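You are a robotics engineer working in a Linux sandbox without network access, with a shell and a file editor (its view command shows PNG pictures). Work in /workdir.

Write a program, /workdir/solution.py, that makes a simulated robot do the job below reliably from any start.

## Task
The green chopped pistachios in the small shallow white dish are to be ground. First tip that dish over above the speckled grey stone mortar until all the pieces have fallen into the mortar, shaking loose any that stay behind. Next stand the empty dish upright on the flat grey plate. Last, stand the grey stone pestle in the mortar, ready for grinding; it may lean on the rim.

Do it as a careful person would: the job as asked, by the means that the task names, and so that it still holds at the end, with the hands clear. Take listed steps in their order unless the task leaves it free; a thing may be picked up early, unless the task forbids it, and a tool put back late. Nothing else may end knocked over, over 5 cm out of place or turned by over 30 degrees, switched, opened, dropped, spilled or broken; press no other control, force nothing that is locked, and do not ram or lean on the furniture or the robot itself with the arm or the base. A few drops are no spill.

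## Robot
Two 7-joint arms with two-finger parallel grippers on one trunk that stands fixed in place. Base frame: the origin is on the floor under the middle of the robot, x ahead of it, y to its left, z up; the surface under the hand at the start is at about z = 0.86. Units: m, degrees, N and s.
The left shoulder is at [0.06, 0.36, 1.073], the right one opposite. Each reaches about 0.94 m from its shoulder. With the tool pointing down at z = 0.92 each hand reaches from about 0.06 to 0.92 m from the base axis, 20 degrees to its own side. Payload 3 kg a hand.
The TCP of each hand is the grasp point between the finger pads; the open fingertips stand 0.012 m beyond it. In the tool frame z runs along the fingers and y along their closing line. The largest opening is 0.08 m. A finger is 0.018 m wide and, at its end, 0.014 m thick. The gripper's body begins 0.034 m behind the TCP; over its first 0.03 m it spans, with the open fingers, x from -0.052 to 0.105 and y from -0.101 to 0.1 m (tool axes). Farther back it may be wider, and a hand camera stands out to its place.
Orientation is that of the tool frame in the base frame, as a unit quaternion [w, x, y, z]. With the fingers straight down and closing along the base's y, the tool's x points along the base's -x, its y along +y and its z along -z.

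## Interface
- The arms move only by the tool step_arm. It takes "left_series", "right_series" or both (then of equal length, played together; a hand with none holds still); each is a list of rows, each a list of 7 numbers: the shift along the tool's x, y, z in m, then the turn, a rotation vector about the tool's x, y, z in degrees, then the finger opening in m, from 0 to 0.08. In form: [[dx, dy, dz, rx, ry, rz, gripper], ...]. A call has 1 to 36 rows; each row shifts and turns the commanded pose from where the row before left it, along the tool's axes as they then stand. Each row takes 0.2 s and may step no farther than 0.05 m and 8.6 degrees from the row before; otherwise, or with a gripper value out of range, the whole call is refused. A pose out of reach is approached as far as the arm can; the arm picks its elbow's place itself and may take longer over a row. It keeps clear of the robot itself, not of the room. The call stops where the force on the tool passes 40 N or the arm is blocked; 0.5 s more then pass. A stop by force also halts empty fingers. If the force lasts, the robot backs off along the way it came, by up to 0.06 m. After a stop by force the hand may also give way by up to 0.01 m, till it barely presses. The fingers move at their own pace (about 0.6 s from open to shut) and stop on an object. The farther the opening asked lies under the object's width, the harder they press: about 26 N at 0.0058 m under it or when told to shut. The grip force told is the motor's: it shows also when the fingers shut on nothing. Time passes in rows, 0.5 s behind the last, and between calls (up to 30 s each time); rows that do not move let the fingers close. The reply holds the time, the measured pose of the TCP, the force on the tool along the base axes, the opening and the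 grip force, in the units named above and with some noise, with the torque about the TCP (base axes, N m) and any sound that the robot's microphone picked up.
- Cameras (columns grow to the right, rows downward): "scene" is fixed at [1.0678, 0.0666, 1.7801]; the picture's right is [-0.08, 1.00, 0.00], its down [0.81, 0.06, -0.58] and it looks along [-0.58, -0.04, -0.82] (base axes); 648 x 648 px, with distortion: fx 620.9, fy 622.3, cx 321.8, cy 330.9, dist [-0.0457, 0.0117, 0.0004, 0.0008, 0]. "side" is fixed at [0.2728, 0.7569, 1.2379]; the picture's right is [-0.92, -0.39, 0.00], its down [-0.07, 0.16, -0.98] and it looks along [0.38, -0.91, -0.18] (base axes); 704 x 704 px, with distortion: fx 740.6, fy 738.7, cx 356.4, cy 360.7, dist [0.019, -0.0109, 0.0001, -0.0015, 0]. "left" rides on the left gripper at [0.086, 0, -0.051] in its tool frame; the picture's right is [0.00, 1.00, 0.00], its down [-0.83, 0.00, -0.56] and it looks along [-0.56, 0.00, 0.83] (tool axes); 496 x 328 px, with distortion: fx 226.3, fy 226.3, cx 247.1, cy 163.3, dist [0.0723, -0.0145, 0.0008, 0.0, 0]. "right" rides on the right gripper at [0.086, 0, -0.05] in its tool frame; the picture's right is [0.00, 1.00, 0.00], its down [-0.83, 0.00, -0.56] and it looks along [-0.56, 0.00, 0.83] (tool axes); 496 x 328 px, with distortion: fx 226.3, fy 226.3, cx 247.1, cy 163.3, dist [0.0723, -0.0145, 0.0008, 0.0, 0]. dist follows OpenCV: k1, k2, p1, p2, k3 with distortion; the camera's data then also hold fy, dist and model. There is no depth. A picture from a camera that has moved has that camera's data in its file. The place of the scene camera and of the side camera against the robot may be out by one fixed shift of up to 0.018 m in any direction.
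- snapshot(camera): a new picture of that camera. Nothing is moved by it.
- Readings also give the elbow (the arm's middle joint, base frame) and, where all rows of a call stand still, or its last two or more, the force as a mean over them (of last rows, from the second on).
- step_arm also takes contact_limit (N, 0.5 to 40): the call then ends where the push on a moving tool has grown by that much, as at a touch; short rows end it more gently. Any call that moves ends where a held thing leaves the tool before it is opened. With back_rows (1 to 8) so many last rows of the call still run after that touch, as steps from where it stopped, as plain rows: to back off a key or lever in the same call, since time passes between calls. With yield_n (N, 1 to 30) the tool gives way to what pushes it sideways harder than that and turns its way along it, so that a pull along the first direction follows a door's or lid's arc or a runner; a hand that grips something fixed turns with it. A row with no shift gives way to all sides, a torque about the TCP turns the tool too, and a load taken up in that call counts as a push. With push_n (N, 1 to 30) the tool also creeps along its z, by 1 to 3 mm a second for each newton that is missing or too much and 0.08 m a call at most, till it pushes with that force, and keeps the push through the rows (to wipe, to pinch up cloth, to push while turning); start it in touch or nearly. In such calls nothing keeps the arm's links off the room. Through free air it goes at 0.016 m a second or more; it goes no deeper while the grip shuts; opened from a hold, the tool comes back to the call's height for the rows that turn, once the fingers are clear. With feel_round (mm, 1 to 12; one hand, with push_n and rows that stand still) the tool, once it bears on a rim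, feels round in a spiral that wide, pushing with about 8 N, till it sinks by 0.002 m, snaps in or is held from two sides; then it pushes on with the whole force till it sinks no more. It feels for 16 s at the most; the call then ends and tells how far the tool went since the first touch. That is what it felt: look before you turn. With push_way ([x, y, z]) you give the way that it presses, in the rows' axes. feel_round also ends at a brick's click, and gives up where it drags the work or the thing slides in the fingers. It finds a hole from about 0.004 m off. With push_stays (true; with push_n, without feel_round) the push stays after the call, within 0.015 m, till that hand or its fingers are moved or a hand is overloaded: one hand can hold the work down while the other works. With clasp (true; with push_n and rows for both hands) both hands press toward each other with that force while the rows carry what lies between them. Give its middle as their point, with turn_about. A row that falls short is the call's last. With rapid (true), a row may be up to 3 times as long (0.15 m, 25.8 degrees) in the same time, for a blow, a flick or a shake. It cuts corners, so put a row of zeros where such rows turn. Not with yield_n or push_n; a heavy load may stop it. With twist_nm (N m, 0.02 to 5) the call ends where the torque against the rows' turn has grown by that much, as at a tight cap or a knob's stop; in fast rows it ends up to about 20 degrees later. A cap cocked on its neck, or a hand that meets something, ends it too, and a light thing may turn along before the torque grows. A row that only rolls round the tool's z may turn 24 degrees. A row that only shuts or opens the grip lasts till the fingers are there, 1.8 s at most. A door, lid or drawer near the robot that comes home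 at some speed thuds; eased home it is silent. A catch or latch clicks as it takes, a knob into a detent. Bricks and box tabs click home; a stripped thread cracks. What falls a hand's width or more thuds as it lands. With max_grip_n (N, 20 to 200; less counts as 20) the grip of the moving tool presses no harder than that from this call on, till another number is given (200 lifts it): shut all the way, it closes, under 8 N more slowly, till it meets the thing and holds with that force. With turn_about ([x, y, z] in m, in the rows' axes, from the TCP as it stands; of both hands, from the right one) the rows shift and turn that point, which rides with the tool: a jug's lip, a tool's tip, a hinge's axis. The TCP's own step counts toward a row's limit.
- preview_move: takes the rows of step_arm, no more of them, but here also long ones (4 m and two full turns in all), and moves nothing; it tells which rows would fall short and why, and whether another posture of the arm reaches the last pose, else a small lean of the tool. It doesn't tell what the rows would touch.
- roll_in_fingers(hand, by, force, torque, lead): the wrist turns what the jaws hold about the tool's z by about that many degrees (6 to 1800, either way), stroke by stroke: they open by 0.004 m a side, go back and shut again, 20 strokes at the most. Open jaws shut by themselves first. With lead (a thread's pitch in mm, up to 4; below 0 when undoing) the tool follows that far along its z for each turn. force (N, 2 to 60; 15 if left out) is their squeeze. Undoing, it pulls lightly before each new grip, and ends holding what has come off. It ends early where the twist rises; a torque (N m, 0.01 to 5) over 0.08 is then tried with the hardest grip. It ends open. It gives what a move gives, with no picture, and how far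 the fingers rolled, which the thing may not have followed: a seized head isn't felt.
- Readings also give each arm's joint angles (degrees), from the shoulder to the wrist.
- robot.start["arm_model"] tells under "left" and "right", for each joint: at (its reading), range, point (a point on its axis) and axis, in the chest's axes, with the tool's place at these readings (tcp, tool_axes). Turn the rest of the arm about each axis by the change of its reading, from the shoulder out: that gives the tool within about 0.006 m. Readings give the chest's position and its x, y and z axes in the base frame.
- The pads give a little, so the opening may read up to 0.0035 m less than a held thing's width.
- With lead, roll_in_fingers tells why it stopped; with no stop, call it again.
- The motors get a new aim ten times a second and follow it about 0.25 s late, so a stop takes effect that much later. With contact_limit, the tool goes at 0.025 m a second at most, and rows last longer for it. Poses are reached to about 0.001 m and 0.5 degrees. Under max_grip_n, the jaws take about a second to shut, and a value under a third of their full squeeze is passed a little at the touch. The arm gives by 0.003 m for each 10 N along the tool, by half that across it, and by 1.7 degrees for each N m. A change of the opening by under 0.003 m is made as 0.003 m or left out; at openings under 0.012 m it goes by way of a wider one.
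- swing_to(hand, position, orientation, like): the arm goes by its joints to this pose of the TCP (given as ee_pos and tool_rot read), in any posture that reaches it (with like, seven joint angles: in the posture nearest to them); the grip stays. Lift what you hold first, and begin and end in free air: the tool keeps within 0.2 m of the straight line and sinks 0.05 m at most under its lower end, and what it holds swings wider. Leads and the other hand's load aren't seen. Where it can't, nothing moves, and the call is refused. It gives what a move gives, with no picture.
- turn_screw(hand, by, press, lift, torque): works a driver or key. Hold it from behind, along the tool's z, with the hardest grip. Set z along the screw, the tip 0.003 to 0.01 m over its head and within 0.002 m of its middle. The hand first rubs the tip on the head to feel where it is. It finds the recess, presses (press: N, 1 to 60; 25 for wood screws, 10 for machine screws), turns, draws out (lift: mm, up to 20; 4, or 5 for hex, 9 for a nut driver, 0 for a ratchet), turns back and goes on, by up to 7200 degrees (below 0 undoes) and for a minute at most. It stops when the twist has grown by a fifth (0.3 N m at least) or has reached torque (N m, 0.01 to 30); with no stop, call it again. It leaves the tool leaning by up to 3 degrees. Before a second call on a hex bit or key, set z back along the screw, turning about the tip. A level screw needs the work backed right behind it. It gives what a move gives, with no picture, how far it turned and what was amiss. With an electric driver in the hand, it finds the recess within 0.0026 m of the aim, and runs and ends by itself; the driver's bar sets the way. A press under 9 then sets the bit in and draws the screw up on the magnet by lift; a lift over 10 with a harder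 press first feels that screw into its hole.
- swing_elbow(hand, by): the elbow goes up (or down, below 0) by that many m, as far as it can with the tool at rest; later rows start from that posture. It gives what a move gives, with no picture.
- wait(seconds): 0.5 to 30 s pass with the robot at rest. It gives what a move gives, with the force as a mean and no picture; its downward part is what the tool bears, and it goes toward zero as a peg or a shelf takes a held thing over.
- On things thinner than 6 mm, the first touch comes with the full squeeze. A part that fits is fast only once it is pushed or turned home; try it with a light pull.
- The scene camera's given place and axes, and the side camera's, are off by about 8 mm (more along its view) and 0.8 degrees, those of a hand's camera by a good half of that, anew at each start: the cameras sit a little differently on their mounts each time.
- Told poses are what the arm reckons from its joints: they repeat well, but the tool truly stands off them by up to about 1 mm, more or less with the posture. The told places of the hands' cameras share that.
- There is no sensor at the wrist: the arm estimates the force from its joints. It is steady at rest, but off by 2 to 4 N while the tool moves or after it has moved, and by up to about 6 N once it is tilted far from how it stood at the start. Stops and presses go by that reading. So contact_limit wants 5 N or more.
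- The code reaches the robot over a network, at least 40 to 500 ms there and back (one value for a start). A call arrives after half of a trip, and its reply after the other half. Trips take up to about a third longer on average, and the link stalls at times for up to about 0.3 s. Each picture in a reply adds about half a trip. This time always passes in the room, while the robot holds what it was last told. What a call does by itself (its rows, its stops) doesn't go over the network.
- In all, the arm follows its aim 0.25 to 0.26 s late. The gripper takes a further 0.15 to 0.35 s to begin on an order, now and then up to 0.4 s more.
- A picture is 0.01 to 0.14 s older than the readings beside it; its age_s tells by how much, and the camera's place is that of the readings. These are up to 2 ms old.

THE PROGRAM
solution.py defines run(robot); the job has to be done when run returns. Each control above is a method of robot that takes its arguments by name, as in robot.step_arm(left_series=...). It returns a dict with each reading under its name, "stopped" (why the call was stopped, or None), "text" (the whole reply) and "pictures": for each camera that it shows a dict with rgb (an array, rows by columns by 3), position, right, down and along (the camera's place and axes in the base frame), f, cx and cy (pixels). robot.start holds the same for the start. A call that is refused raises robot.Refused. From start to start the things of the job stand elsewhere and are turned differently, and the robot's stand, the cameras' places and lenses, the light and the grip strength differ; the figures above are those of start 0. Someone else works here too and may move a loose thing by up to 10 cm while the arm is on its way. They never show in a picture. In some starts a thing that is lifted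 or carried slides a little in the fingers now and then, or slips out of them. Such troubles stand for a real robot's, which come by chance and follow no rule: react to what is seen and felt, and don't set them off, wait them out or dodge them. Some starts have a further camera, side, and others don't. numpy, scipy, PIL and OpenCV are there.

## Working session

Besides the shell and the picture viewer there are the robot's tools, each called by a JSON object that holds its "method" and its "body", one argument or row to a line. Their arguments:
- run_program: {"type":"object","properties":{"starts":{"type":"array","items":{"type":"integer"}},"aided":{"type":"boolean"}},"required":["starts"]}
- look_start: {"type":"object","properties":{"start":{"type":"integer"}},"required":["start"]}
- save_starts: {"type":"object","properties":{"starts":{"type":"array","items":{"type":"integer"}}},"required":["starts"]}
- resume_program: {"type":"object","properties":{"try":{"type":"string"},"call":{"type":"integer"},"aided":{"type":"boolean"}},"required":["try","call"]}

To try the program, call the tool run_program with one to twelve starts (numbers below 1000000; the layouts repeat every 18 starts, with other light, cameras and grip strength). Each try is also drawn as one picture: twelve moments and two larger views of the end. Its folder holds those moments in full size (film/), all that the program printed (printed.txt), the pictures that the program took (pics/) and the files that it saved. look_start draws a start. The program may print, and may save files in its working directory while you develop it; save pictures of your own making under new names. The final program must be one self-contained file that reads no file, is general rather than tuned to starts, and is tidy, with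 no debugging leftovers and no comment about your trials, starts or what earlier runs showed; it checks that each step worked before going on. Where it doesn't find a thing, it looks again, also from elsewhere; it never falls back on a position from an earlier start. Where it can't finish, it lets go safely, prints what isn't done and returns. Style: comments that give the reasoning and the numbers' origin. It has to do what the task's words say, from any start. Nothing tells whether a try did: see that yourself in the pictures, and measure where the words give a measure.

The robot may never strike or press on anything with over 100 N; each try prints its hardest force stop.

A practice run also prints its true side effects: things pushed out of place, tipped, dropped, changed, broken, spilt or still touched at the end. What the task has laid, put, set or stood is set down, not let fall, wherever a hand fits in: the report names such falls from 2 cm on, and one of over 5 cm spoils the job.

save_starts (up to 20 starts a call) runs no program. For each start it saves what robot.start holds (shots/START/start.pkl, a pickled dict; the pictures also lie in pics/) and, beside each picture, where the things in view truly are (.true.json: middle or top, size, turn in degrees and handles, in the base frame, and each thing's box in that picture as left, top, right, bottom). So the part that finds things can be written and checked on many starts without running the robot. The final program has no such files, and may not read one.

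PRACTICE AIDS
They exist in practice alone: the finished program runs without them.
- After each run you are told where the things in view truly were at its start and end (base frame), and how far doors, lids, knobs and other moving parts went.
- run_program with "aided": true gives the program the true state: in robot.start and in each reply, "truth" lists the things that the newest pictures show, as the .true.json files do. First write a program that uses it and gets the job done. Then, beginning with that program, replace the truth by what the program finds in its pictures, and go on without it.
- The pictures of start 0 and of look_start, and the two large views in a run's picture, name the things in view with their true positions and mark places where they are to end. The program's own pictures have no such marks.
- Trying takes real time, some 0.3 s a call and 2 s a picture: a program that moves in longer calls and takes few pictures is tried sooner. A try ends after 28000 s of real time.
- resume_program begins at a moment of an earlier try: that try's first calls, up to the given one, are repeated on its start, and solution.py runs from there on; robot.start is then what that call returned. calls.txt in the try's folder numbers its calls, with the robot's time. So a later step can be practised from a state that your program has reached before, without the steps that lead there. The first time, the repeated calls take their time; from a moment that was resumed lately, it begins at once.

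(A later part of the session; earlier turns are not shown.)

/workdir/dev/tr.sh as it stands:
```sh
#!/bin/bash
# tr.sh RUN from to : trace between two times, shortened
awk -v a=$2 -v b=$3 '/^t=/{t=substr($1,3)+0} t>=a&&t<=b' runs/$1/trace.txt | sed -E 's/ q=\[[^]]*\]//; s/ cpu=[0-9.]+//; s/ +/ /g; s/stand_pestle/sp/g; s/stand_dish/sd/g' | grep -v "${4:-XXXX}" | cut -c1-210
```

```bash
cd /workdir; dev/tr.sh 059_start160 20 150 "find\|held dish" | cut -c1-185 | head -70; cat /tmp/cover.txt | grep -c ok; grep -v "ok.*slides=[0-9] $" /tmp/cover.txt | cut -c1-200
```

```text
t=20.9 l take<fetch<fetch_full_dish n=7 p=[0.7689, 0.0578, 0.8894] w=0.0181 G=0.0 F=[-0.4, -1.2, 1.1] 
t=23.1 l grip<take<fetch<fetch_full_dish n=1 p=[0.769, 0.0574, 0.8894] w=0.0046 G=18.1 F=[-0.9, -0.3, -1.1] 
t=24.6 l take<fetch<fetch_full_dish n=5 p=[0.7687, 0.0575, 0.9194] w=0.0046 G=18.0 F=[-0.5, -1.7, -2.5] held err=[-0.5 -1.3 0. ] tilt=0 
t=27.2 l set_out<carry<pour n=7 p=[0.6067, 0.2083, 1.0147] w=0.0046 G=18.7 F=[0.0, -3.3, -1.3] held err=[-0.2 -0.6 -0.8] tilt=0 
t=34.1 l pour n=29 p=[0.6079, 0.1125, 1.0852] w=0.0046 G=18.0 F=[-1.1, -2.9, -3.2] held err=[-0.7 0.9 -0.3] tilt=127 
 pieces #10 0.00
t=36.7 l pour n=8 p=[0.6056, 0.1952, 1.0519] w=0.0046 G=18.1 F=[-1.7, -0.8, -1.5] held err=[ 1.5 -1.4 0.5] tilt=70 
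Trying again: there is no way for the hand to its next place.
t=43.9 l set_out<carry<let_go<recover n=32 p=[0.5319, -0.009, 0.9038] w=0.0046 G=17.7 F=[-2.4, -1.0, -0.8] held err=[-1.5 -0.7 1.8] tilt=1 
t=46.0 l lower<let_go<recover n=7 p=[0.5324, -0.0095, 0.8895] w=0.0046 G=18.2 F=[-1.4, -1.6, -0.2] held err=[-1.3 -0.3 1.6] tilt=1 stopped in row 7 (left hand): the force on the tool ch
t=47.0 l grip<release<let_go<recover n=1 p=[0.5324, -0.0094, 0.8895] w=0.0175 G=0.0 F=[-1.3, -1.2, -0.3] 
t=48.5 l release<let_go<recover n=5 p=[0.5393, -0.0209, 0.9381] w=0.0175 G=0.0 F=[-2.7, 0.0, 0.3] 
t=50.1 l release<let_go<recover n=5 p=[0.5387, -0.0203, 1.0198] w=0.0175 G=0.0 F=[-0.1, -1.0, -0.1] 
t=52.1 l swing_home<retire<recover n=7 p=[0.5391, -0.0203, 1.1595] w=0.0175 G=0.1 F=[-1.8, 0.5, -2.0] 
t=54.3 swing left None
t=56.4 swing right None
t=60.8 l stand_by<set_out<take<fetch<fetch_empty_dish n=11 p=[0.2998, 0.6986, 1.2739] w=0.0175 G=0.0 F=[-1.4, -1.2, 0.7] 
t=63.8 r set_out<take<fetch<fetch_empty_dish n=8 p=[0.5775, -0.02, 1.0201] w=0.0799 G=0.0 F=[-0.7, -0.6, -0.4] 
t=65.2 r grip<take<fetch<fetch_empty_dish n=1 p=[0.5775, -0.0201, 1.0202] w=0.0181 G=0.1 F=[-0.7, -0.6, -0.4] 
t=67.0 r take<fetch<fetch_empty_dish n=5 p=[0.5558, -0.0008, 0.9275] w=0.0181 G=0.2 F=[-0.7, -1.0, 2.0] 
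t=68.1 r take<fetch<fetch_empty_dish n=1 p=[0.5544, -0.0023, 0.928] w=0.0181 G=0.1 F=[-1.6, 0.4, 0.8] 
t=70.3 r take<fetch<fetch_empty_dish n=7 p=[0.5449, 0.0031, 0.8899] w=0.0181 G=0.1 F=[0.7, -1.3, 0.9] 
t=72.6 r grip<take<fetch<fetch_empty_dish n=1 p=[0.5449, 0.0031, 0.89] w=0.0046 G=18.0 F=[0.3, -0.8, 3.1] 
t=74.1 r take<fetch<fetch_empty_dish n=5 p=[0.5446, 0.0035, 0.9196] w=0.0046 G=18.0 F=[-0.3, -1.3, -1.4] held err=[-0.7 1. 0.3] tilt=1 
Trying again: there is no way for the hand to its next place.
t=75.2 r set_out<carry<let_go<recover n=1 p=[0.5452, 0.0038, 0.906] w=0.0046 G=18.1 F=[-1.7, -0.4, 0.4] held err=[-1.1 1.3 0.7] tilt=1 
t=77.2 r lower<let_go<recover n=7 p=[0.5451, 0.0042, 0.8897] w=0.0046 G=17.8 F=[-2.1, -0.8, 4.2] held err=[-1.3 0.6 -0.5] tilt=1 
t=78.6 r grip<release<let_go<recover n=1 p=[0.5452, 0.0043, 0.8899] w=0.0175 G=0.1 F=[-1.1, -0.5, -0.6] 
t=80.2 r release<let_go<recover n=5 p=[0.5562, -0.0023, 0.9351] w=0.0175 G=0.1 F=[0.4, -0.9, -0.6] 
t=81.7 r release<let_go<recover n=5 p=[0.5569, -0.0031, 1.0196] w=0.0175 G=0.0 F=[-1.1, -1.1, 0.2] 
t=84.4 swing left None
t=86.4 r swing_home<retire<recover n=7 p=[0.5571, -0.0025, 1.1594] w=0.0175 G=0.0 F=[-0.4, 0.7, -0.4] 
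t=88.8 swing right None
t=93.7 r stand_by<set_out<take<fetch<fetch_empty_dish n=13 p=[0.3012, -0.7001, 1.2728] w=0.0175 G=0.0 F=[-0.8, -1.3, -0.5] 
t=96.4 l set_out<take<fetch<fetch_empty_dish n=10 p=[0.5314, -0.0561, 1.0187] w=0.0175 G=0.0 F=[-1.6, 0.6, -1.3] 
t=98.0 l grip<take<fetch<fetch_empty_dish n=1 p=[0.5314, -0.057, 1.0193] w=0.0175 G=0.0 F=[-2.4, -0.6, -1.9] 
t=99.8 l take<fetch<fetch_empty_dish n=5 p=[0.5235, -0.0281, 0.928] w=0.0175 G=0.1 F=[-1.3, -0.8, 0.0] 
t=100.9 l take<fetch<fetch_empty_dish n=1 p=[0.5226, -0.0275, 0.9279] w=0.0175 G=0.0 F=[-1.4, -1.3, -0.9] 
t=103.1 l take<fetch<fetch_empty_dish n=7 p=[0.5198, -0.0172, 0.8896] w=0.0175 G=0.1 F=[-1.0, -0.4, 0.8] 
t=105.1 l grip<take<fetch<fetch_empty_dish n=1 p=[0.5199, -0.0171, 0.8897] w=0.0043 G=18.0 F=[-1.1, -0.7, 0.9] 
t=106.7 l take<fetch<fetch_empty_dish n=5 p=[0.5198, -0.0155, 0.9184] w=0.0043 G=17.8 F=[-2.0, -1.7, -0.5] held err=[-0.7 1. 0.2] tilt=1 
Trying again: there is no way for the hand to its next place.
t=107.6 l set_out<carry<let_go<recover n=1 p=[0.5205, -0.0139, 0.905] w=0.0043 G=18.1 F=[-1.0, -2.3, -1.5] held err=[-1. 0.6 -0.2] tilt=1 
t=109.8 l lower<let_go<recover n=7 p=[0.521, -0.0143, 0.8895] w=0.0043 G=18.1 F=[-1.2, -1.1, 0.3] held err=[-0.5 1.2 0.3] tilt=1 stopped in row 7 (left hand): the force on the tool chan
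t=111.1 l grip<release<let_go<recover n=1 p=[0.521, -0.0143, 0.8896] w=0.0184 G=0.0 F=[-1.3, -0.9, 0.4] 
t=112.7 l release<let_go<recover n=5 p=[0.5236, -0.0276, 0.9375] w=0.0184 G=0.1 F=[-0.5, -0.5, -1.6] 
t=114.3 l release<let_go<recover n=5 p=[0.524, -0.0271, 1.0194] w=0.0184 G=0.0 F=[-2.9, -1.6, -1.3] 
t=116.2 l swing_home<retire<recover n=7 p=[0.5237, -0.0275, 1.1594] w=0.0184 G=0.0 F=[-1.5, -0.2, 0.6] 
t=118.2 swing left None
t=120.3 swing right None
t=124.0 l stand_by<set_out<take<fetch<fetch_empty_dish n=11 p=[0.2974, 0.6994, 1.2739] w=0.0184 G=0.1 F=[-1.3, -1.6, 0.8] 
t=127.0 r set_out<take<fetch<fetch_empty_dish n=8 p=[0.5768, -0.0206, 1.0198] w=0.0175 G=0.1 F=[-0.2, 0.9, -1.0] 
t=128.5 r grip<take<fetch<fetch_empty_dish n=1 p=[0.5768, -0.0206, 1.0199] w=0.0175 G=0.0 F=[-0.2, 0.8, -0.9] 
t=130.4 r take<fetch<fetch_empty_dish n=5 p=[0.5545, -0.001, 0.928] w=0.0175 G=0.0 F=[-0.1, -1.4, 0.7] 
t=131.5 r take<fetch<fetch_empty_dish n=1 p=[0.5546, -0.0023, 0.9277] w=0.0175 G=0.1 F=[-0.1, 0.5, 1.2] 
t=133.8 r take<fetch<fetch_empty_dish n=7 p=[0.5446, 0.0034, 0.8892] w=0.0175 G=0.0 F=[-0.6, 0.9, 1.8] 
t=135.9 r grip<take<fetch<fetch_empty_dish n=1 p=[0.5449, 0.0032, 0.8895] w=0.0043 G=18.3 F=[-0.1, 0.0, 1.1] 
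t=137.5 r take<fetch<fetch_empty_dish n=5 p=[0.5444, 0.0032, 0.9198] w=0.0043 G=18.7 F=[-1.2, -0.7, -2.1] held err=[-0.8 0.8 0.4] tilt=1 
Trying again: there is no way for the hand to its next place.
t=138.4 r set_out<carry<let_go<recover n=1 p=[0.5457, 0.0045, 0.9055] w=0.0043 G=18.2 F=[-1.8, -1.8, -0.1] held err=[-1.5 1.1 0.1] tilt=1 
t=140.8 r lower<let_go<recover n=7 p=[0.5458, 0.0047, 0.8895] w=0.0043 G=18.5 F=[-1.0, -1.2, 0.8] held err=[-1.4 1.3 0.1] tilt=1 stopped in row 7 (right hand): the force on the tool cha
t=142.0 r grip<release<let_go<recover n=1 p=[0.5458, 0.0046, 0.8895] w=0.0184 G=0.1 F=[-1.5, -1.1, 0.6] 
t=143.6 r release<let_go<recover n=5 p=[0.5567, -0.0022, 0.9368] w=0.0184 G=0.1 F=[-0.9, -0.2, -0.1] 
t=145.1 r release<let_go<recover n=5 p=[0.5572, -0.0023, 1.0199] w=0.0184 G=0.0 F=[-1.4, -1.6, -1.1] 
t=147.8 swing left None
t=149.7 r swing_home<retire<recover n=7 p=[0.5566, -0.0017, 1.1601] w=0.0184 G=0.1 F=[-1.2, -2.1, -0.7] 
285
mortar 6 d=45 [0.71 0.09] FAIL sim=0 cpu=117 slides=0 ['t=0 the dish cannot be brought to a better place.', 't=0 the dish cannot be brought to a better place.']
mortar 12 d=0 [0.86 0.06] FAIL sim=613 cpu=198 slides=50 ['t=602.6 Giving up: too many steps went wrong.']
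mortar 12 d=-45 [ 0.83 -0.02] FAIL sim=613 cpu=154 slides=50 ['t=602.6 Giving up: too many steps went wrong.']
mortar 12 d=135 [0.69 0.13] ok sim=137 cpu=6 slides=2 ['t=39.9 there is no way for the hand to its next place.']
mortar 15 d=-45 [0.86 0.04] FAIL sim=613 cpu=155 slides=50 ['t=602.8 Giving up: too many steps went wrong.']
pestle 4 d=-45 [0.9  0.19] ok sim=100 cpu=24 slides=1 ['t=31.8 the pestle cannot be brought to a better place.']
plate 2 d=-90 [ 0.65 -0.33] ok sim=134 cpu=10 slides=2 ['t=37.7 there is no way for the hand to its next place.']
dish 15 d=0 [1.01 0.29] FAIL sim=0 cpu=107 slides=0 ['t=0 the dish cannot be brought to a better place.', 't=0 the dish cannot be brought to a better place.']
```

```bash
cd /workdir; pkill -f cover.py; grep -n "find plate" runs/059_start160/trace.txt | cut -c1-130 | head; dev/tr.sh 059_start160 680 800 "held dish\|swing" | cut -c1-165 | grep -n "plate\|Trying\|pinch\|sd" | head -40
```

```text
3:    find plate #0 left q=0.86 err=[645.8 612.3   0. ] p=[1.128 0.237 0.86 ] cpu=0.1
4:    find plate #1 right q=0.74 err=[664.  654.5   0. ] p=[1.146 0.28  0.86 ] cpu=0.1
10:    find plate #4 left q=0.80 err=[645.3 612.    0. ] p=[1.127 0.237 0.86 ] cpu=0.1
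11:    find plate #5 right q=1.04 err=[663.  624.8   0. ] p=[1.145 0.25  0.86 ] cpu=0.1
468:    find plate #102 left q=0.32 err=[539.5 473.3   0. ] p=[1.014 0.103 0.86 ] cpu=0.0
469:    find plate #103 right q=0.00 err=[505.  453.8   0. ] p=[0.979 0.084 0.86 ] cpu=0.0
472:    find plate #104 right q=0.09 err=[177.  626.2   0. ] p=[0.651 0.256 0.86 ] cpu=0.0
474:    find plate #105 right q=0.28 err=[166.5 541.2   0. ] p=[0.64  0.171 0.86 ] cpu=0.0
477:    find plate #106 left q=0.12 err=[-3.5 95.5  0. ] p=[ 0.471 -0.274  0.86 ] cpu=0.0
479:    find plate #107 right q=1.19 err=[ 1.8 -0.5  0. ] p=[ 0.476 -0.37   0.86 ] cpu=0.0
22:t=724.5 r set_out<pinch_up<pinch_up<gather n=19 p=[0.5156, -0.2961, 1.007] w=0.0184 G=0.0 F=[-1.3, -2.0, -0.4] 
23:t=726.0 r grip<pinch_up<pinch_up<gather n=1 p=[0.5157, -0.296, 1.0069] w=0.0702 G=0.0 F=[-0.8, -1.4, -0.9] 
24:t=730.5 r pinch_up<pinch_up<gather n=5 p=[0.5145, -0.2948, 0.913] w=0.0702 G=0.0 F=[-0.1, 0.0, 0.0] 
25:t=733.0 r pinch_up<pinch_up<gather n=2 p=[0.5146, -0.2944, 0.8783] w=0.0702 G=0.1 F=[-0.9, -0.7, 0.7] stopped in row 2 (right hand): the force on the tool changed by
26:t=735.8 r grip<pinch_up<pinch_up<gather n=1 p=[0.5148, -0.2944, 0.8785] w=0.0259 G=17.7 F=[-1.5, -0.4, 2.3] 
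27:pinch [ 0.515 -0.295] the fingers have met more than pieces
28:Trying again: the fingers have met more than pieces.
37: find plate #102 left q=0.32 err=[539.5 473.3 0. ] p=[1.014 0.103 0.86 ]
38: find plate #103 right q=0.00 err=[505. 453.8 0. ] p=[0.979 0.084 0.86 ]
41: find plate #104 right q=0.09 err=[177. 626.2 0. ] p=[0.651 0.256 0.86 ]
43: find plate #105 right q=0.28 err=[166.5 541.2 0. ] p=[0.64 0.171 0.86 ]
46: find plate #106 left q=0.12 err=[-3.5 95.5 0. ] p=[ 0.471 -0.274 0.86 ]
48: find plate #107 right q=1.19 err=[ 1.8 -0.5 0. ] p=[ 0.476 -0.37 0.86 ]
59:t=790.6 l set_out<carry<sd n=20 p=[0.4072, -0.3521, 1.0152] w=0.0041 G=18.6 F=[-1.3, 0.0, 1.1] held err=[ 0.6 -0.6 -0.1] tilt=1 
60: find plate #110 left q=1.60 err=[-2. 2.3 0. ] p=[ 0.472 -0.368 0.86 ]
61:t=792.8 l sd n=6 p=[0.4316, -0.3574, 0.9128] w=0.0041 G=18.4 F=[-1.3, -0.5, 0.9] held err=[ 1.4 0.3 -1.6] tilt=0 
62:t=794.7 l lower<sd n=7 p=[0.4317, -0.3582, 0.895] w=0.0041 G=18.2 F=[-2.2, 1.4, 2.6] held err=[ 1.5 0.5 -1.3] tilt=0 
63:t=795.9 l grip<release<sd n=1 p=[0.4316, -0.358, 0.8939] w=0.0181 G=0.1 F=[-1.3, 0.2, -0.4] 
64:t=797.5 l release<sd n=5 p=[0.4183, -0.3535, 0.942] w=0.0181 G=0.0 F=[-0.2, -0.7, -0.1] 
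65:t=799.1 l release<sd n=5 p=[0.4097, -0.3317, 1.0185] w=0.0181 G=0.0 F=[-0.3, -0.7, -1.2] 
68: find plate #112 left q=2.57 err=[-2. 2.8 0. ] p=[ 0.472 -0.367 0.86 ]
```

View /workdir/runs/059_start160/film.png

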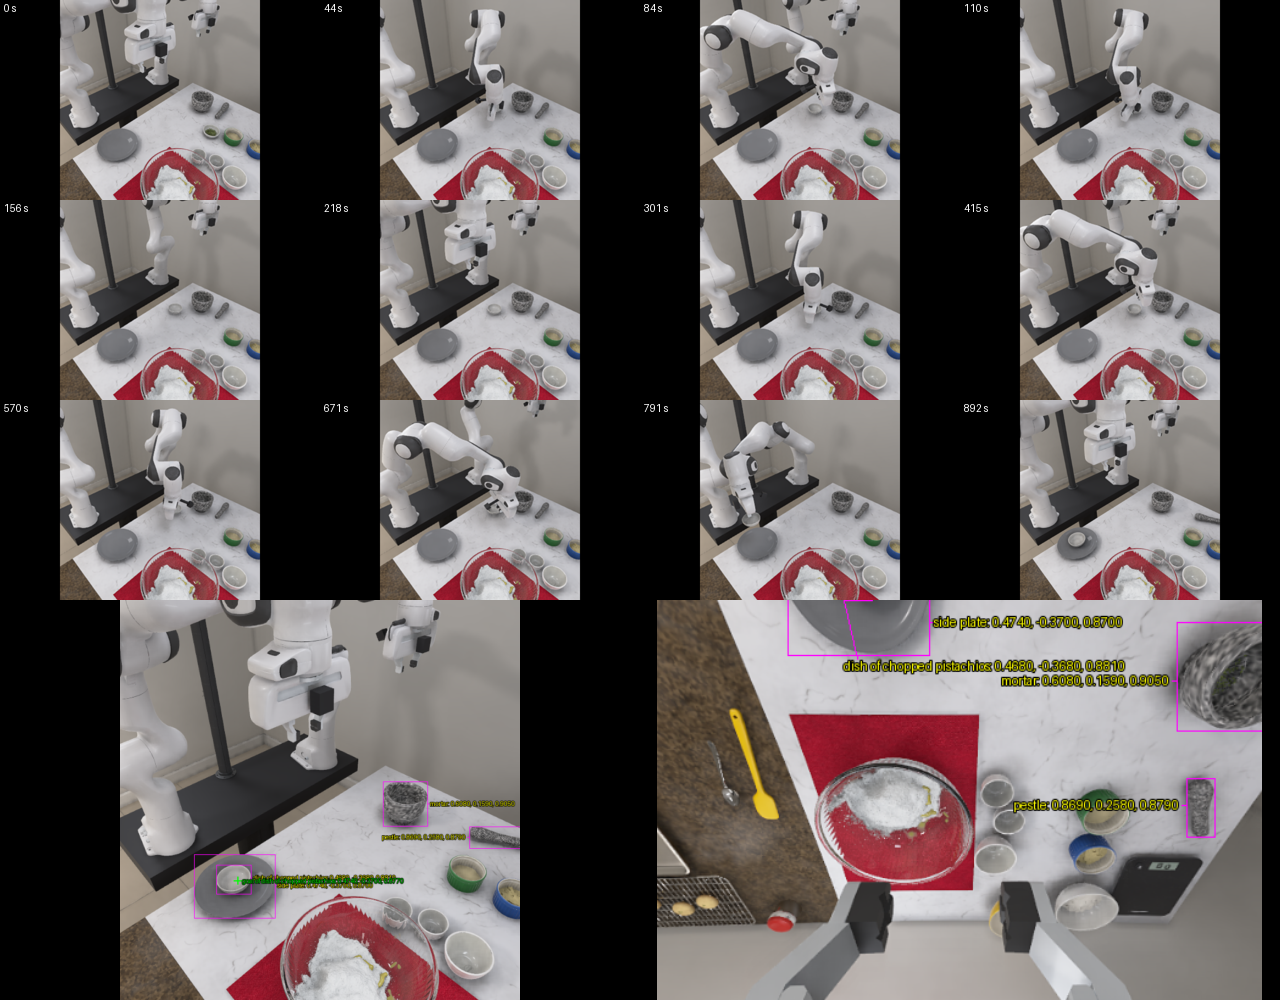

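```bash
cd /workdir; dev/tr.sh 059_start162 22 100 "held dish\|swing" | cut -c1-185 | head -40; grep -E "^pinch" runs/059_start162/trace.txt | awk 'NR%8==1' | cut -c1-80; dev/tr.sh 059_start162 4085 4160 "held dish\|swing" | cut -c1-165 | head -50
```

```text
t=22.2 l grip<better_pinch<take<fetch<fetch_full_dish n=1 p=[0.792, 0.0959, 0.8902] w=0.0183 G=0.0 F=[-0.7, 0.0, 1.6] 
t=24.0 l better_pinch<take<fetch<fetch_full_dish n=5 p=[0.7833, 0.0972, 0.8893] w=0.0183 G=0.0 F=[0.0, 2.0, 0.7] 
t=25.8 l grip<better_pinch<take<fetch<fetch_full_dish n=1 p=[0.7834, 0.0972, 0.8894] w=0.0043 G=36.0 F=[-0.4, 1.9, 0.8] 
t=27.6 l take<fetch<fetch_full_dish n=5 p=[0.7833, 0.097, 0.9197] w=0.0043 G=21.9 F=[-1.4, 0.0, -1.8] held err=[0.8 0.2 0.4] tilt=0 
t=30.6 l set_out<carry<pour n=8 p=[0.6757, 0.1176, 1.026] w=0.0 G=28.2 F=[-1.5, 0.1, -0.4] held err=[-76.8 -78.2 135.2] tilt=1 stopped in row 5 (left hand): the held thing left the tool
Trying again: the left arm stopped: stopped in row 5 (left hand): the held thing left the tool; the commanded pose is now the measured one.
t=31.6 l grip<recover n=1 p=[0.6759, 0.1175, 1.026] w=0.0 G=27.8 F=[-0.3, -0.7, 0.1] held err=[-76.7 -78.3 135.2] tilt=1 
 find dish #5 left q=1.60 err=[-0. 0.9 0. ] p=[0.747 0.156 0.89 ]
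t=39.8 l set_out<take<slide<slide<fetch<fetch_full_dish n=25 p=[0.7086, 0.0884, 1.0189] w=0.0 G=27.7 F=[-1.4, 2.5, 0.2] 
t=41.1 l grip<take<slide<slide<fetch<fetch_full_dish n=1 p=[0.7086, 0.0885, 1.0188] w=0.018 G=0.0 F=[-1.6, 1.8, 0.0] 
 find dish #7 left q=1.86 err=[ 0.7 -2.8 0. ] p=[0.75 0.153 0.89 ]
t=43.4 l take<slide<slide<fetch<fetch_full_dish n=5 p=[0.7235, 0.1077, 0.9278] w=0.018 G=0.1 F=[-2.9, 1.5, -0.2] 
 find dish #8 left q=1.89 err=[ 0.5 -1.8 0. ] p=[0.749 0.154 0.89 ]
t=44.9 l take<slide<slide<fetch<fetch_full_dish n=1 p=[0.7235, 0.1091, 0.928] w=0.018 G=0.0 F=[-1.8, 1.3, 0.0] 
t=47.2 l take<slide<slide<fetch<fetch_full_dish n=7 p=[0.7293, 0.1188, 0.8897] w=0.018 G=0.1 F=[-1.4, 2.2, -0.4] 
t=49.0 l grip<take<slide<slide<fetch<fetch_full_dish n=1 p=[0.7293, 0.119, 0.8898] w=0.0043 G=35.9 F=[-1.4, 2.6, -0.4] 
t=53.8 l take<slide<slide<fetch<fetch_full_dish n=20 p=[0.6688, 0.0143, 0.8905] w=0.0043 G=22.0 F=[-3.5, 3.0, 0.3] held err=[1. 1.8 0.3] tilt=1 
t=55.2 l grip<release<slide<slide<fetch<fetch_full_dish n=1 p=[0.6688, 0.0143, 0.8905] w=0.0183 G=0.0 F=[-3.5, 2.8, -0.4] 
t=57.0 l release<slide<slide<fetch<fetch_full_dish n=5 p=[0.6618, 0.0022, 0.9377] w=0.0183 G=0.1 F=[-1.9, 2.3, 0.8] 
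t=58.8 l release<slide<slide<fetch<fetch_full_dish n=5 p=[0.662, 0.0022, 1.0208] w=0.0183 G=0.0 F=[-2.2, 0.6, -0.4] 
slide dish gain 3: cost 4.2 -> 0.8 [0.75 0.16] -> [0.69 0.05]
 find dish #9 left q=1.94 err=[ 1.1 -0.8 -1. ] p=[0.688 0.048 0.89 ]
no slide dish: cost 0.8
t=62.2 l set_out<take<fetch<fetch_full_dish n=1 p=[0.6489, -0.0205, 1.0205] w=0.0183 G=0.1 F=[-1.4, 2.9, -1.2] 
t=63.2 l grip<take<fetch<fetch_full_dish n=1 p=[0.649, -0.0203, 1.0204] w=0.0183 G=0.1 F=[-1.4, 3.3, -1.2] 
 find dish #11 left q=1.99 err=[ 1.6 -1.3 -1. ] p=[0.689 0.048 0.89 ]
t=65.6 l take<fetch<fetch_full_dish n=5 p=[0.6627, 0.0031, 0.9271] w=0.0183 G=0.0 F=[-1.3, 2.0, 1.4] 
 find dish #12 left q=2.10 err=[ 2.3 -1. -1. ] p=[0.689 0.048 0.89 ]
t=67.1 l take<fetch<fetch_full_dish n=1 p=[0.6633, 0.0029, 0.9272] w=0.0183 G=0.0 F=[-0.2, 1.6, -0.4] 
t=69.5 l take<fetch<fetch_full_dish n=7 p=[0.6691, 0.0128, 0.8887] w=0.0183 G=0.1 F=[-0.9, 2.3, -0.5] 
t=72.0 l grip<take<fetch<fetch_full_dish n=1 p=[0.6689, 0.0128, 0.8896] w=0.0043 G=22.1 F=[-1.5, 2.2, 0.9] 
t=73.7 l take<fetch<fetch_full_dish n=5 p=[0.6692, 0.0129, 0.919] w=0.0043 G=21.3 F=[-1.9, 1.1, -0.8] held err=[ 0.7 2.2 -0.3] tilt=0 
t=79.7 l set_out<carry<pour n=21 p=[0.5938, 0.1117, 1.0173] w=0.0043 G=21.6 F=[0.0, 0.9, -2.3] held err=[-0.5 0.9 -1.3] tilt=0 
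 find mortar #14 left q=1.52 err=[1. 0.8 0. ] p=[0.547 0.084 0.86 ]
t=87.1 l pour n=29 p=[0.5064, 0.0617, 1.0836] w=0.0043 G=21.4 F=[-3.0, 2.5, 0.5] held err=[ 2.4 1.8 -0.2] tilt=128 
 pieces #15 0.00
t=90.1 l pour n=8 p=[0.5806, 0.0989, 1.0525] w=0.004 G=20.3 F=[-2.5, 2.3, -1.8] held err=[-2.2 2.4 -0.7] tilt=70 
t=94.0 l set_out<carry<let_go<gather n=14 p=[0.6734, -0.0314, 0.9054] w=0.0034 G=17.6 F=[-2.4, 1.9, -0.5] held err=[-1.3 3.9 0.9] tilt=1 
t=96.5 l lower<let_go<gather n=7 p=[0.6717, -0.0316, 0.8902] w=0.0034 G=18.3 F=[-0.4, -0.5, 0.3] held err=[-1.1 3.7 1. ] tilt=1 stopped in row 7 (left hand): the force on the tool chang
t=98.1 l grip<release<let_go<gather n=1 p=[0.6717, -0.0316, 0.8903] w=0.0183 G=0.0 F=[-0.6, -0.6, 0.6] 
pinch 0 at [0.7   0.045] litter 178.7 -> 166.0 hoped 161.7
pinch 8 at [0.695 0.115] litter 151.4 -> 132.7 hoped 130.6
pinch [0.785 0.05 ] the pestle is no longer where it was
pinch 22 at [0.78  0.115] litter 94.1 -> 90.3 hoped 83.6
pinch 29 at [0.675 0.07 ] litter 77.1 -> 71.7 hoped 61.6
pinch [0.79 0.19] there is no way for the hand to its next place
pinch [0.755 0.185] there is no way for the hand to its next place
pinch 50 at [0.6   0.355] litter 76.6 -> 77.9 hoped 47.2
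pinch 58 at [0.63  0.235] litter 71.5 -> 71.0 hoped 39.0
pinch [0.66  0.085] the mortar is no longer where it was
pinch [0.765 0.285] the pestle is no longer where it was
pinch 71 at [0.66 0.16] litter 43.2 -> 54.6 hoped 17.7
pinch 79 at [0.885 0.3  ] litter 55.8 -> 58.7 hoped 16.1
pinch 83 at [0.66 0.15] litter 41.6 -> 46.4 hoped 11.1
pinch 91 at [0.765 0.315] litter 54.6 -> 51.6 hoped 9.9
pinch [0.68 0.05] the pestle is no longer where it was
pinch 102 at [0.845 0.095] litter 46.7 -> 46.8 hoped 7.3
pinch [0.82 0.07] the pestle is no longer where it was
pinch 114 at [ 0.66  -0.025] litter 43.0 -> 47.5 hoped 6.5
t=4091.3 l take<slide<slide<fetch<fetch_full_dish n=30 p=[0.6292, -0.0236, 0.8984] w=0.0047 G=21.4 F=[-0.7, -2.9, 2.5] held err=[ 3.2 -1. -0.4] tilt=2 
t=4093.3 l grip<release<slide<slide<fetch<fetch_full_dish n=1 p=[0.6294, -0.0236, 0.8994] w=0.0174 G=0.1 F=[0.6, 0.8, 0.6] 
t=4095.1 l release<slide<slide<fetch<fetch_full_dish n=5 p=[0.6444, -0.0108, 0.943] w=0.0174 G=0.0 F=[-0.1, 1.4, -0.4] 
t=4096.6 l release<slide<slide<fetch<fetch_full_dish n=4 p=[0.6449, -0.0104, 1.0196] w=0.0174 G=0.2 F=[0.8, -0.4, -1.4] 
slide dish gain -inf: cost 32.4 -> 0.8 [ 0.54 -0.22] -> [ 0.63 -0.06]
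 find dish #546 left q=2.56 err=[ 0.3 -1.2 -6. ] p=[ 0.626 -0.067 0.89 ]
t=4101.5 l set_out<take<fetch<fetch_full_dish n=8 p=[0.5708, -0.1229, 1.0185] w=0.0174 G=0.1 F=[-1.4, 2.4, -1.5] 
t=4102.4 l grip<take<fetch<fetch_full_dish n=1 p=[0.5709, -0.1229, 1.0183] w=0.0174 G=0.1 F=[-1.4, 2.4, -1.4] 
 find dish #548 left q=2.34 err=[ 4.8 2.1 -6. ] p=[ 0.631 -0.064 0.89 ]
t=4104.9 l take<fetch<fetch_full_dish n=5 p=[0.5939, -0.1003, 0.9265] w=0.0174 G=0.0 F=[-0.2, 1.4, -0.1] 
 find dish #549 left q=0.79 err=[ 7.5 -5.2 -6. ] p=[ 0.634 -0.071 0.89 ]
t=4107.9 l take<fetch<fetch_full_dish n=7 p=[0.6023, -0.092, 0.8881] w=0.0174 G=0.0 F=[-2.3, 1.4, -0.9] 
t=4109.5 l grip<take<fetch<fetch_full_dish n=1 p=[0.602, -0.093, 0.889] w=0.0112 G=17.2 F=[-2.0, 0.5, 1.1] 
t=4110.9 l grip<better_pinch<take<fetch<fetch_full_dish n=1 p=[0.6022, -0.0923, 0.8881] w=0.018 G=0.1 F=[-0.1, 1.7, -0.7] 
t=4111.9 l better_pinch<take<fetch<fetch_full_dish n=1 p=[0.6022, -0.0925, 0.8907] w=0.018 G=0.1 F=[-1.4, 0.7, -0.8] 
t=4113.7 l grip<better_pinch<take<fetch<fetch_full_dish n=1 p=[0.6021, -0.0933, 0.8906] w=0.0105 G=18.7 F=[-2.4, 0.6, -1.4] 
Trying again: the grip on the dish reads 0.0105 m.
t=4115.1 l grip<recover n=1 p=[0.602, -0.0929, 0.8902] w=0.0254 G=0.1 F=[-0.5, 0.5, -1.5] 
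t=4117.2 l recover n=7 p=[0.5766, -0.1185, 1.0141] w=0.0254 G=0.1 F=[0.7, 1.3, -0.3] 
 find dish #550 left q=2.19 err=[ 4.8 1.1 -6. ] p=[ 0.633 -0.065 0.89 ]
t=4120.5 l set_out<take<fetch<fetch_full_dish n=1 p=[0.5776, -0.1205, 1.0181] w=0.0254 G=0.1 F=[-0.5, 2.0, -0.3] 
t=4122.5 l grip<take<fetch<fetch_full_dish n=1 p=[0.5777, -0.1204, 1.0179] w=0.0174 G=0.1 F=[-0.5, 2.0, -0.4] 
 find dish #552 left q=2.22 err=[ 4.8 1.3 -6. ] p=[ 0.633 -0.065 0.89 ]
t=4125.0 l take<fetch<fetch_full_dish n=5 p=[0.5962, -0.101, 0.9263] w=0.0174 G=0.0 F=[0.0, 2.6, -0.8] 
 find dish #553 left q=0.83 err=[16.5 4.6 -6. ] p=[ 0.645 -0.061 0.89 ]
Trying again: the dish does not show where it was.
t=4127.0 l grip<recover n=1 p=[0.5961, -0.1012, 0.9264] w=0.0325 G=0.1 F=[0.0, 2.6, -0.9] 
t=4128.8 l recover n=5 p=[0.5777, -0.1199, 1.0155] w=0.0325 G=0.1 F=[0.5, 1.4, 0.5] 
 find dish #554 left q=2.21 err=[ 5.3 1.3 -6. ] p=[ 0.633 -0.065 0.89 ]
t=4132.0 l set_out<take<fetch<fetch_full_dish n=1 p=[0.5785, -0.1205, 1.0181] w=0.0325 G=0.1 F=[-0.4, 1.0, -0.6] 
t=4133.5 l grip<take<fetch<fetch_full_dish n=1 p=[0.5783, -0.1207, 1.0182] w=0.0183 G=0.1 F=[-0.6, 0.9, -0.8] 
 find dish #556 left q=2.16 err=[ 5. 1.1 -6. ] p=[ 0.633 -0.065 0.89 ]
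t=4136.0 l take<fetch<fetch_full_dish n=5 p=[0.5966, -0.1018, 0.9265] w=0.0183 G=0.1 F=[-1.7, 1.3, 0.3] 
 find dish #557 left q=0.85 err=[17. 4.8 -6. ] p=[ 0.645 -0.061 0.89 ]
Trying again: the dish does not show where it was.
t=4138.0 l grip<recover n=1 p=[0.5964, -0.1017, 0.9262] w=0.0335 G=0.1 F=[-1.8, 1.9, -0.2] 
t=4139.8 l recover n=5 p=[0.5782, -0.121, 1.0165] w=0.0335 G=0.0 F=[-0.3, 2.3, 0.7] 
 find dish #558 left q=2.22 err=[ 4.8 1.3 -6. ] p=[ 0.633 -0.065 0.89 ]
t=4143.0 l set_out<take<fetch<fetch_full_dish n=1 p=[0.5778, -0.1209, 1.0194] w=0.0335 G=0.2 F=[-0.3, 2.4, -1.3] 
t=4144.8 l grip<take<fetch<fetch_full_dish n=1 p=[0.5778, -0.121, 1.0193] w=0.0183 G=0.1 F=[-0.2, 2.5, -1.2] 
 find dish #560 left q=2.19 err=[ 5. 1.3 -6. ] p=[ 0.633 -0.065 0.89 ]
t=4147.2 l take<fetch<fetch_full_dish n=5 p=[0.5963, -0.1011, 0.9282] w=0.0183 G=0.0 F=[-0.2, 1.1, -0.7] 
 find dish #561 left q=0.80 err=[16. 5.1 -6. ] p=[ 0.644 -0.061 0.89 ]
t=4150.2 l take<fetch<fetch_full_dish n=7 p=[0.604, -0.093, 0.8901] w=0.0183 G=0.0 F=[-1.0, 3.2, -1.1] 
t=4151.8 l grip<take<fetch<fetch_full_dish n=1 p=[0.6041, -0.0936, 0.8909] w=0.0099 G=21.1 F=[-0.6, 2.6, 0.3] 
t=4153.2 l grip<better_pinch<take<fetch<fetch_full_dish n=1 p=[0.6042, -0.0935, 0.8896] w=0.018 G=0.1 F=[0.1, 2.2, -0.4] 
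t=4154.1 l better_pinch<take<fetch<fetch_full_dish n=1 p=[0.6042, -0.0937, 0.8898] w=0.018 G=0.0 F=[0.0, 1.8, -0.6] 
t=4155.9 l grip<better_pinch<take<fetch<fetch_full_dish n=1 p=[0.6037, -0.0938, 0.8905] w=0.0099 G=17.7 F=[-0.2, 3.0, 0.2] 
Trying again: the grip on the dish reads 0.0099 m.
t=4157.3 l grip<recover n=1 p=[0.6035, -0.0938, 0.8901] w=0.0251 G=0.0 F=[-0.7, 2.9, -1.7] 
```

View /workdir/runs/059_start162/film.png

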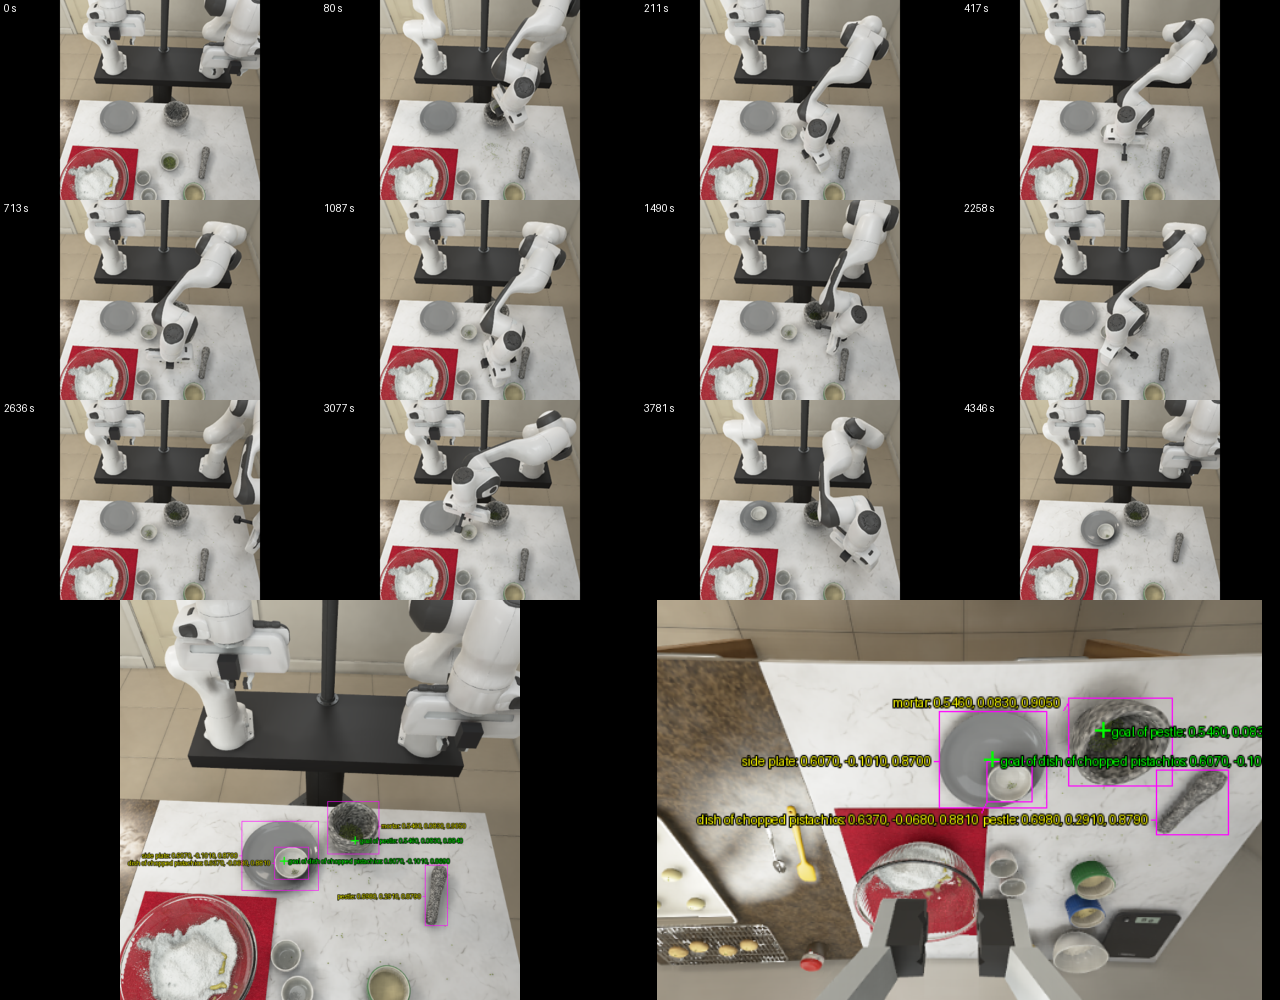

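```bash
cd /workdir; cat dev/e10.py; cat dev/lit3.py | head -40; ls runs/059_start162/film | head -20; dev/tr.sh 059_start162 4040 4092 "held dish" | cut -c1-165 | head -30; grep -B2 -E "^pinch .*no longer" runs/059_start162/trace.txt | grep -E "find (mortar|pestle)" | cut -c1-120
```

```text
exec(open('dev/rp.py').read())
L=pickle.load(open(sys.argv[1]+'/log.pkl','rb'))
sheet([label(L[int(i)]['picture']['rgb'].copy(),f"#{i} t={L[int(i)]['t']}") for i in sys.argv[2:]],3)
exec(open('dev/rp.py').read())
ims=[]
for a in sys.argv[1:]:
    r,lo,hi=a.split(':'); r='runs/'+r
    L=pickle.load(open(r+'/log.pkl','rb')); low=pickle.load(open(r+'/maps.pkl','rb')); lit=np.zeros(CELLS.shape[:2]); seen=lit>1
    for i,e in list(enumerate(L))[int(lo):int(hi)]:
        v=mkview(e)
        for n in COLUMNS:
            if n in e['truth']: v.hide(hull(n,true_pose(n,e['truth'])))
        rays=(v.eye-CELLS)*LOW_CLUTTER/(v.eye[2]-TABLE)
        near=(norm(CELLS-v.eye,axis=-1)<CLOSE_LOOK)&(low[2]>.01)&(np.min([cell_values(low[0],CELLS+s*rays) for s in np.linspace(0,1,4)],0)>.008)
        if not near.any(): continue
        s,c=v.sample(CELLS[near],v.crumbs); lit[near]=np.where(s,c*(CELL/PIECE)**2,lit[near]); seen[near]|=s
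    im=np.zeros((*CELLS.shape[:2],3),np.uint8)+60; im[low[2]>0]=170; im[seen]=230; im[low[0]<=0]=(200,60,60)
    im=(im*(1-lit.clip(0,.5)*2)[...,None]).astype(np.uint8)
    im=cv2.resize(im,None,fx=5,fy=5,interpolation=cv2.INTER_NEAREST)
    c=np.array(L[2]['truth']['dish']['centre']); p=((c[:2]-CELLS[0,0,:2])/CELL*5).astype(int); cv2.circle(im,(int(p[1]),int(p[0])),42,(0,120,0),1)
    d=apart(CELLS,c); print(r,lit.sum().round(),[round(lit[d<x].sum()) for x in (.04,.06,.08,.1,.12,.15,.2)])
    ims.append(label(np.ascontiguousarray(im[::-1,::-1][:,:700]),r))
sheet(ims,2)
00_0s.png
01_80s.png
02_211s.png
03_417s.png
04_713s.png
05_1087s.png
06_1490s.png
07_2258s.png
08_2636s.png
09_3077s.png
10_3781s.png
11_4346s.png
t=4041.3 l grip<pinch_up<pinch_up<gather n=1 p=[0.8319, 0.2796, 1.007] w=0.0698 G=0.1 F=[0.6, 1.9, -0.9] 
 find pestle #540 left q=0.62 err=[ 4.6 9.7 -1.9] p=[0.651 0.324 0.88 ]
t=4046.5 l pinch_up<pinch_up<gather n=5 p=[0.8296, 0.2785, 0.9128] w=0.0698 G=0.1 F=[-1.0, 0.8, 0.4] 
 find pestle #541 left q=0.60 err=[ 3.1 8.2 -1.9] p=[0.648 0.319 0.88 ]
t=4049.5 l pinch_up<pinch_up<gather n=2 p=[0.8303, 0.2813, 0.8733] w=0.0694 G=0.0 F=[-2.5, 0.7, -0.3] 
t=4051.3 l grip<pinch_up<pinch_up<gather n=1 p=[0.8303, 0.2811, 0.8732] w=0.0025 G=0.1 F=[-1.9, 1.6, 1.4] 
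t=4054.1 l pinch_up<pinch_up<gather n=10 p=[0.8306, 0.281, 1.008] w=0.0025 G=0.0 F=[0.1, 0.9, -1.4] 
pinch 117 at [0.83 0.28] litter 41.0 -> 37.7 hoped 3.9
t=4059.2 l set_out<refill<gather n=14 p=[0.544, -0.2231, 1.0305] w=0.0025 G=0.1 F=[-0.3, 1.2, -0.5] 
 find dish #543 left q=2.55 err=[0.5 0. 0. ] p=[ 0.539 -0.221 0.896]
t=4062.8 l refill<gather n=7 p=[0.5387, -0.2216, 0.8962] w=0.0025 G=0.1 F=[0.3, 1.1, -0.7] 
t=4064.1 l grip<refill<gather n=1 p=[0.5388, -0.2215, 0.896] w=0.0174 G=0.1 F=[0.3, 1.2, -0.8] 
t=4066.3 l refill<gather n=7 p=[0.5412, -0.2227, 1.0303] w=0.0174 G=0.0 F=[1.1, 0.5, -0.4] 
t=4074.8 l set_out<take<slide<slide<fetch<fetch_full_dish n=5 p=[0.5804, -0.144, 1.0205] w=0.0174 G=0.1 F=[0.7, 0.7, -1.4] 
t=4075.7 l grip<take<slide<slide<fetch<fetch_full_dish n=1 p=[0.5803, -0.1443, 1.0205] w=0.0174 G=0.2 F=[0.5, 0.6, -2.1] 
 find dish #544 left q=2.55 err=[0.2 0. 0. ] p=[ 0.539 -0.221 0.896]
t=4078.2 l take<slide<slide<fetch<fetch_full_dish n=5 p=[0.5512, -0.1694, 0.9332] w=0.0174 G=0.0 F=[1.0, 0.4, -1.3] 
 find dish #545 left q=2.40 err=[1.2 0. 0. ] p=[ 0.54 -0.221 0.896]
t=4079.8 l take<slide<slide<fetch<fetch_full_dish n=1 p=[0.5522, -0.1691, 0.934] w=0.0174 G=0.1 F=[0.3, -0.2, -0.8] 
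t=4082.2 l take<slide<slide<fetch<fetch_full_dish n=7 p=[0.5391, -0.1799, 0.8968] w=0.0174 G=0.2 F=[0.3, 0.4, -0.6] 
t=4084.5 l grip<take<slide<slide<fetch<fetch_full_dish n=1 p=[0.5394, -0.1793, 0.8978] w=0.0047 G=22.2 F=[0.2, -0.4, 2.0] 
t=4091.3 l take<slide<slide<fetch<fetch_full_dish n=30 p=[0.6292, -0.0236, 0.8984] w=0.0047 G=21.4 F=[-0.7, -2.9, 2.5] held err=[ 3.2 -1. -0.4] tilt=2 
    find pestle #55 left q=1.07 err=[-3.3  1.1 -1.9] p=[0.828 0.207 0.88 ] cpu=0.2
    find pestle #80 left q=1.30 err=[-4.3 -4.9 -1.9] p=[0.717 0.225 0.88 ] cpu=0.2
    find mortar #281 left q=1.19 err=[21.3 13.5  0. ] p=[0.567 0.097 0.86 ] cpu=0.2
    find mortar #282 left q=1.20 err=[-4.5  0.3  0. ] p=[0.542 0.083 0.86 ] cpu=0.1
    find pestle #284 right q=1.03 err=[-37.4 -46.9  -1.9] p=[0.717 0.121 0.88 ] cpu=0.2
    find mortar #285 left q=0.77 err=[ 44. -17.   0.] p=[0.59  0.066 0.86 ] cpu=0.1
    find pestle #285 left q=1.06 err=[ 0.   4.1 -1.9] p=[0.729 0.229 0.88 ] cpu=0.2
    find pestle #287 left q=1.42 err=[ 8.5 -5.4 -1.9] p=[0.85  0.204 0.88 ] cpu=0.1
    find pestle #296 left q=1.21 err=[ 2.5  3.2 -1.9] p=[0.732 0.229 0.88 ] cpu=0.2
    find pestle #302 left q=1.05 err=[ 14.5 -12.8  -1.9] p=[0.856 0.195 0.88 ] cpu=0.2
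    find mortar #304 left q=0.00 err=[  76.8 -102.7    0. ] p=[ 0.623 -0.02   0.86 ] cpu=0.1
    find pestle #304 left q=1.34 err=[-4.   8.2 -1.9] p=[0.725 0.231 0.88 ] cpu=0.2
    find pestle #357 left q=1.13 err=[-5.1 -3.7 -1.9] p=[0.834 0.196 0.88 ] cpu=0.2
    find pestle #362 left q=1.24 err=[ 1.9  3.8 -1.9] p=[0.731 0.23  0.88 ] cpu=0.2
    find pestle #429 left q=1.19 err=[-4.  -7.5 -1.9] p=[0.721 0.206 0.88 ] cpu=0.2
    find pestle #430 left q=1.31 err=[  3.  -14.5  -1.9] p=[0.732 0.21  0.88 ] cpu=0.3
    find pestle #431 right q=1.07 err=[-0.6  0.5 -1.9] p=[0.726 0.219 0.88 ] cpu=0.3
    find pestle #464 left q=1.18 err=[ -2.6 -10.9  -1.9] p=[0.722 0.199 0.88 ] cpu=0.2
    find pestle #465 left q=1.30 err=[ 4.3  2.7 -1.9] p=[0.731 0.222 0.88 ] cpu=0.3
    find pestle #485 left q=1.13 err=[ 4.9 -3.9 -1.9] p=[0.836 0.175 0.88 ] cpu=0.2
```

```bash
cd /workdir; python3 dev/lit3.py 059_start162:10:200 059_start162:10:545 && cp pics/a.png pics/lit162.png; python3 dev/e10.py runs/059_start162 200 260 320 400 480 540; cp pics/a.png pics/v162.png; grep -E "^pinch [0-9]" runs/059_start162/trace.txt | awk '{printf "%s%s%s %.0f; ", $4,$5,$6, $(NF-2)}' | sed 's/litter//g' | cut -c1-2600
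```

```text
runs/059_start162 72.0 [5, 8, 11, 15, 20, 36, 48]
runs/059_start162 40.0 [6, 6, 8, 9, 13, 28, 30]
[0.70.045] 166; [0.7350.075] 160; [0.7250.09] 150; [0.7450.07] 152; [0.7450.07] 160; [0.6850.04] 145; [0.760.075] 135; [0.6950.11] 141; [0.6950.115] 133; [0.690.03] 114; [0.7550.085] 111; [0.7750.05] 111; [0.7750.05] 107; [0.7850.055] 109; [0.7850.05] 112; [0.7150.04] 89; [0.7150.035] 99; [0.7150.03] 85; [0.780.115] 94; [0.7850.055] 89; [0.780.115] 88; [0.780.115] 89; [0.780.115] 90; [0.780.115] 82; [0.70.12] 87; [0.70.115] 89; [0.7050.11] 80; [0.7550.095] 73; [0.80.06] 78; [0.6750.07] 72; [0.6550.165] 74; [0.8050.055] 74; [0.8050.06] 82; [0.7150.155] 72; [0.730.07] 72; [0.7150.2] 70; [0.780.17] 74; [0.7750.365] 80; [0.870.4] 76; [0.8050.065] 81; [0.810.32] 78; [0.660.165] 77; [0.780.37] 75; [0.870.4] 75; [0.6550.16] 75; [0.8050.305] 80; [0.7450.095] 81; [0.750.095] 76; [0.7450.095] 75; [0.8050.31] 76; [0.60.355] 78; [0.830.285] 79; [0.7150.16] 72; [0.630.24] 76; [0.7850.14] 75; [0.760.32] 76; [0.7150.165] 73; [0.670.115] 76; [0.630.235] 71; [0.850.12] 78; [0.7150.195] 73; [0.8150.165] 69; [0.7650.32] 67; [0.755-0.015] 64; [0.680.42] 68; [0.60.355] 52; [0.6150.425] 52; [0.725-0.005] 42; [0.8150.325] 47; [0.8750.4] 43; [0.6450.05] 46; [0.660.16] 55; [0.6950.195] 59; [0.8450.095] 63; [0.7750.17] 57; [0.7950.17] 57; [0.660.16] 54; [0.660.16] 53; [0.70.41] 55; [0.8850.3] 59; [0.8750.4] 54; [0.630.235] 48; [0.660.15] 45; [0.660.15] 46; [0.6650.135] 45; [0.6650.135] 44; [0.6650.135] 46; [0.670.275] 46; [0.8150.32] 45; [0.890.3] 46; [0.8050.065] 58; [0.7650.315] 52; [0.6950.195] 55; [0.8150.165] 52; [0.8050.055] 56; [0.7650.315] 57; [0.770.315] 39; [0.8750.395] 37; [0.770.28] 39; [0.850.11] 48; [0.725-0.01 46; [0.7950.165] 48; [0.8450.095] 47; [0.770.31] 46; [0.6650.135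] 38; [0.6650.13] 39; [0.630.235] 40; [0.59-0.35] 33; [0.7850.21] 51; [0.80.2] 43; [0.7950.205] 44; [0.7950.205] 42; [0.66-0.025] 44; [0.8350.185] 43; [0.66-0.025] 48; [0.65-0.01] 44; [0.850.11] 41; [0.830.28] 38; 
```

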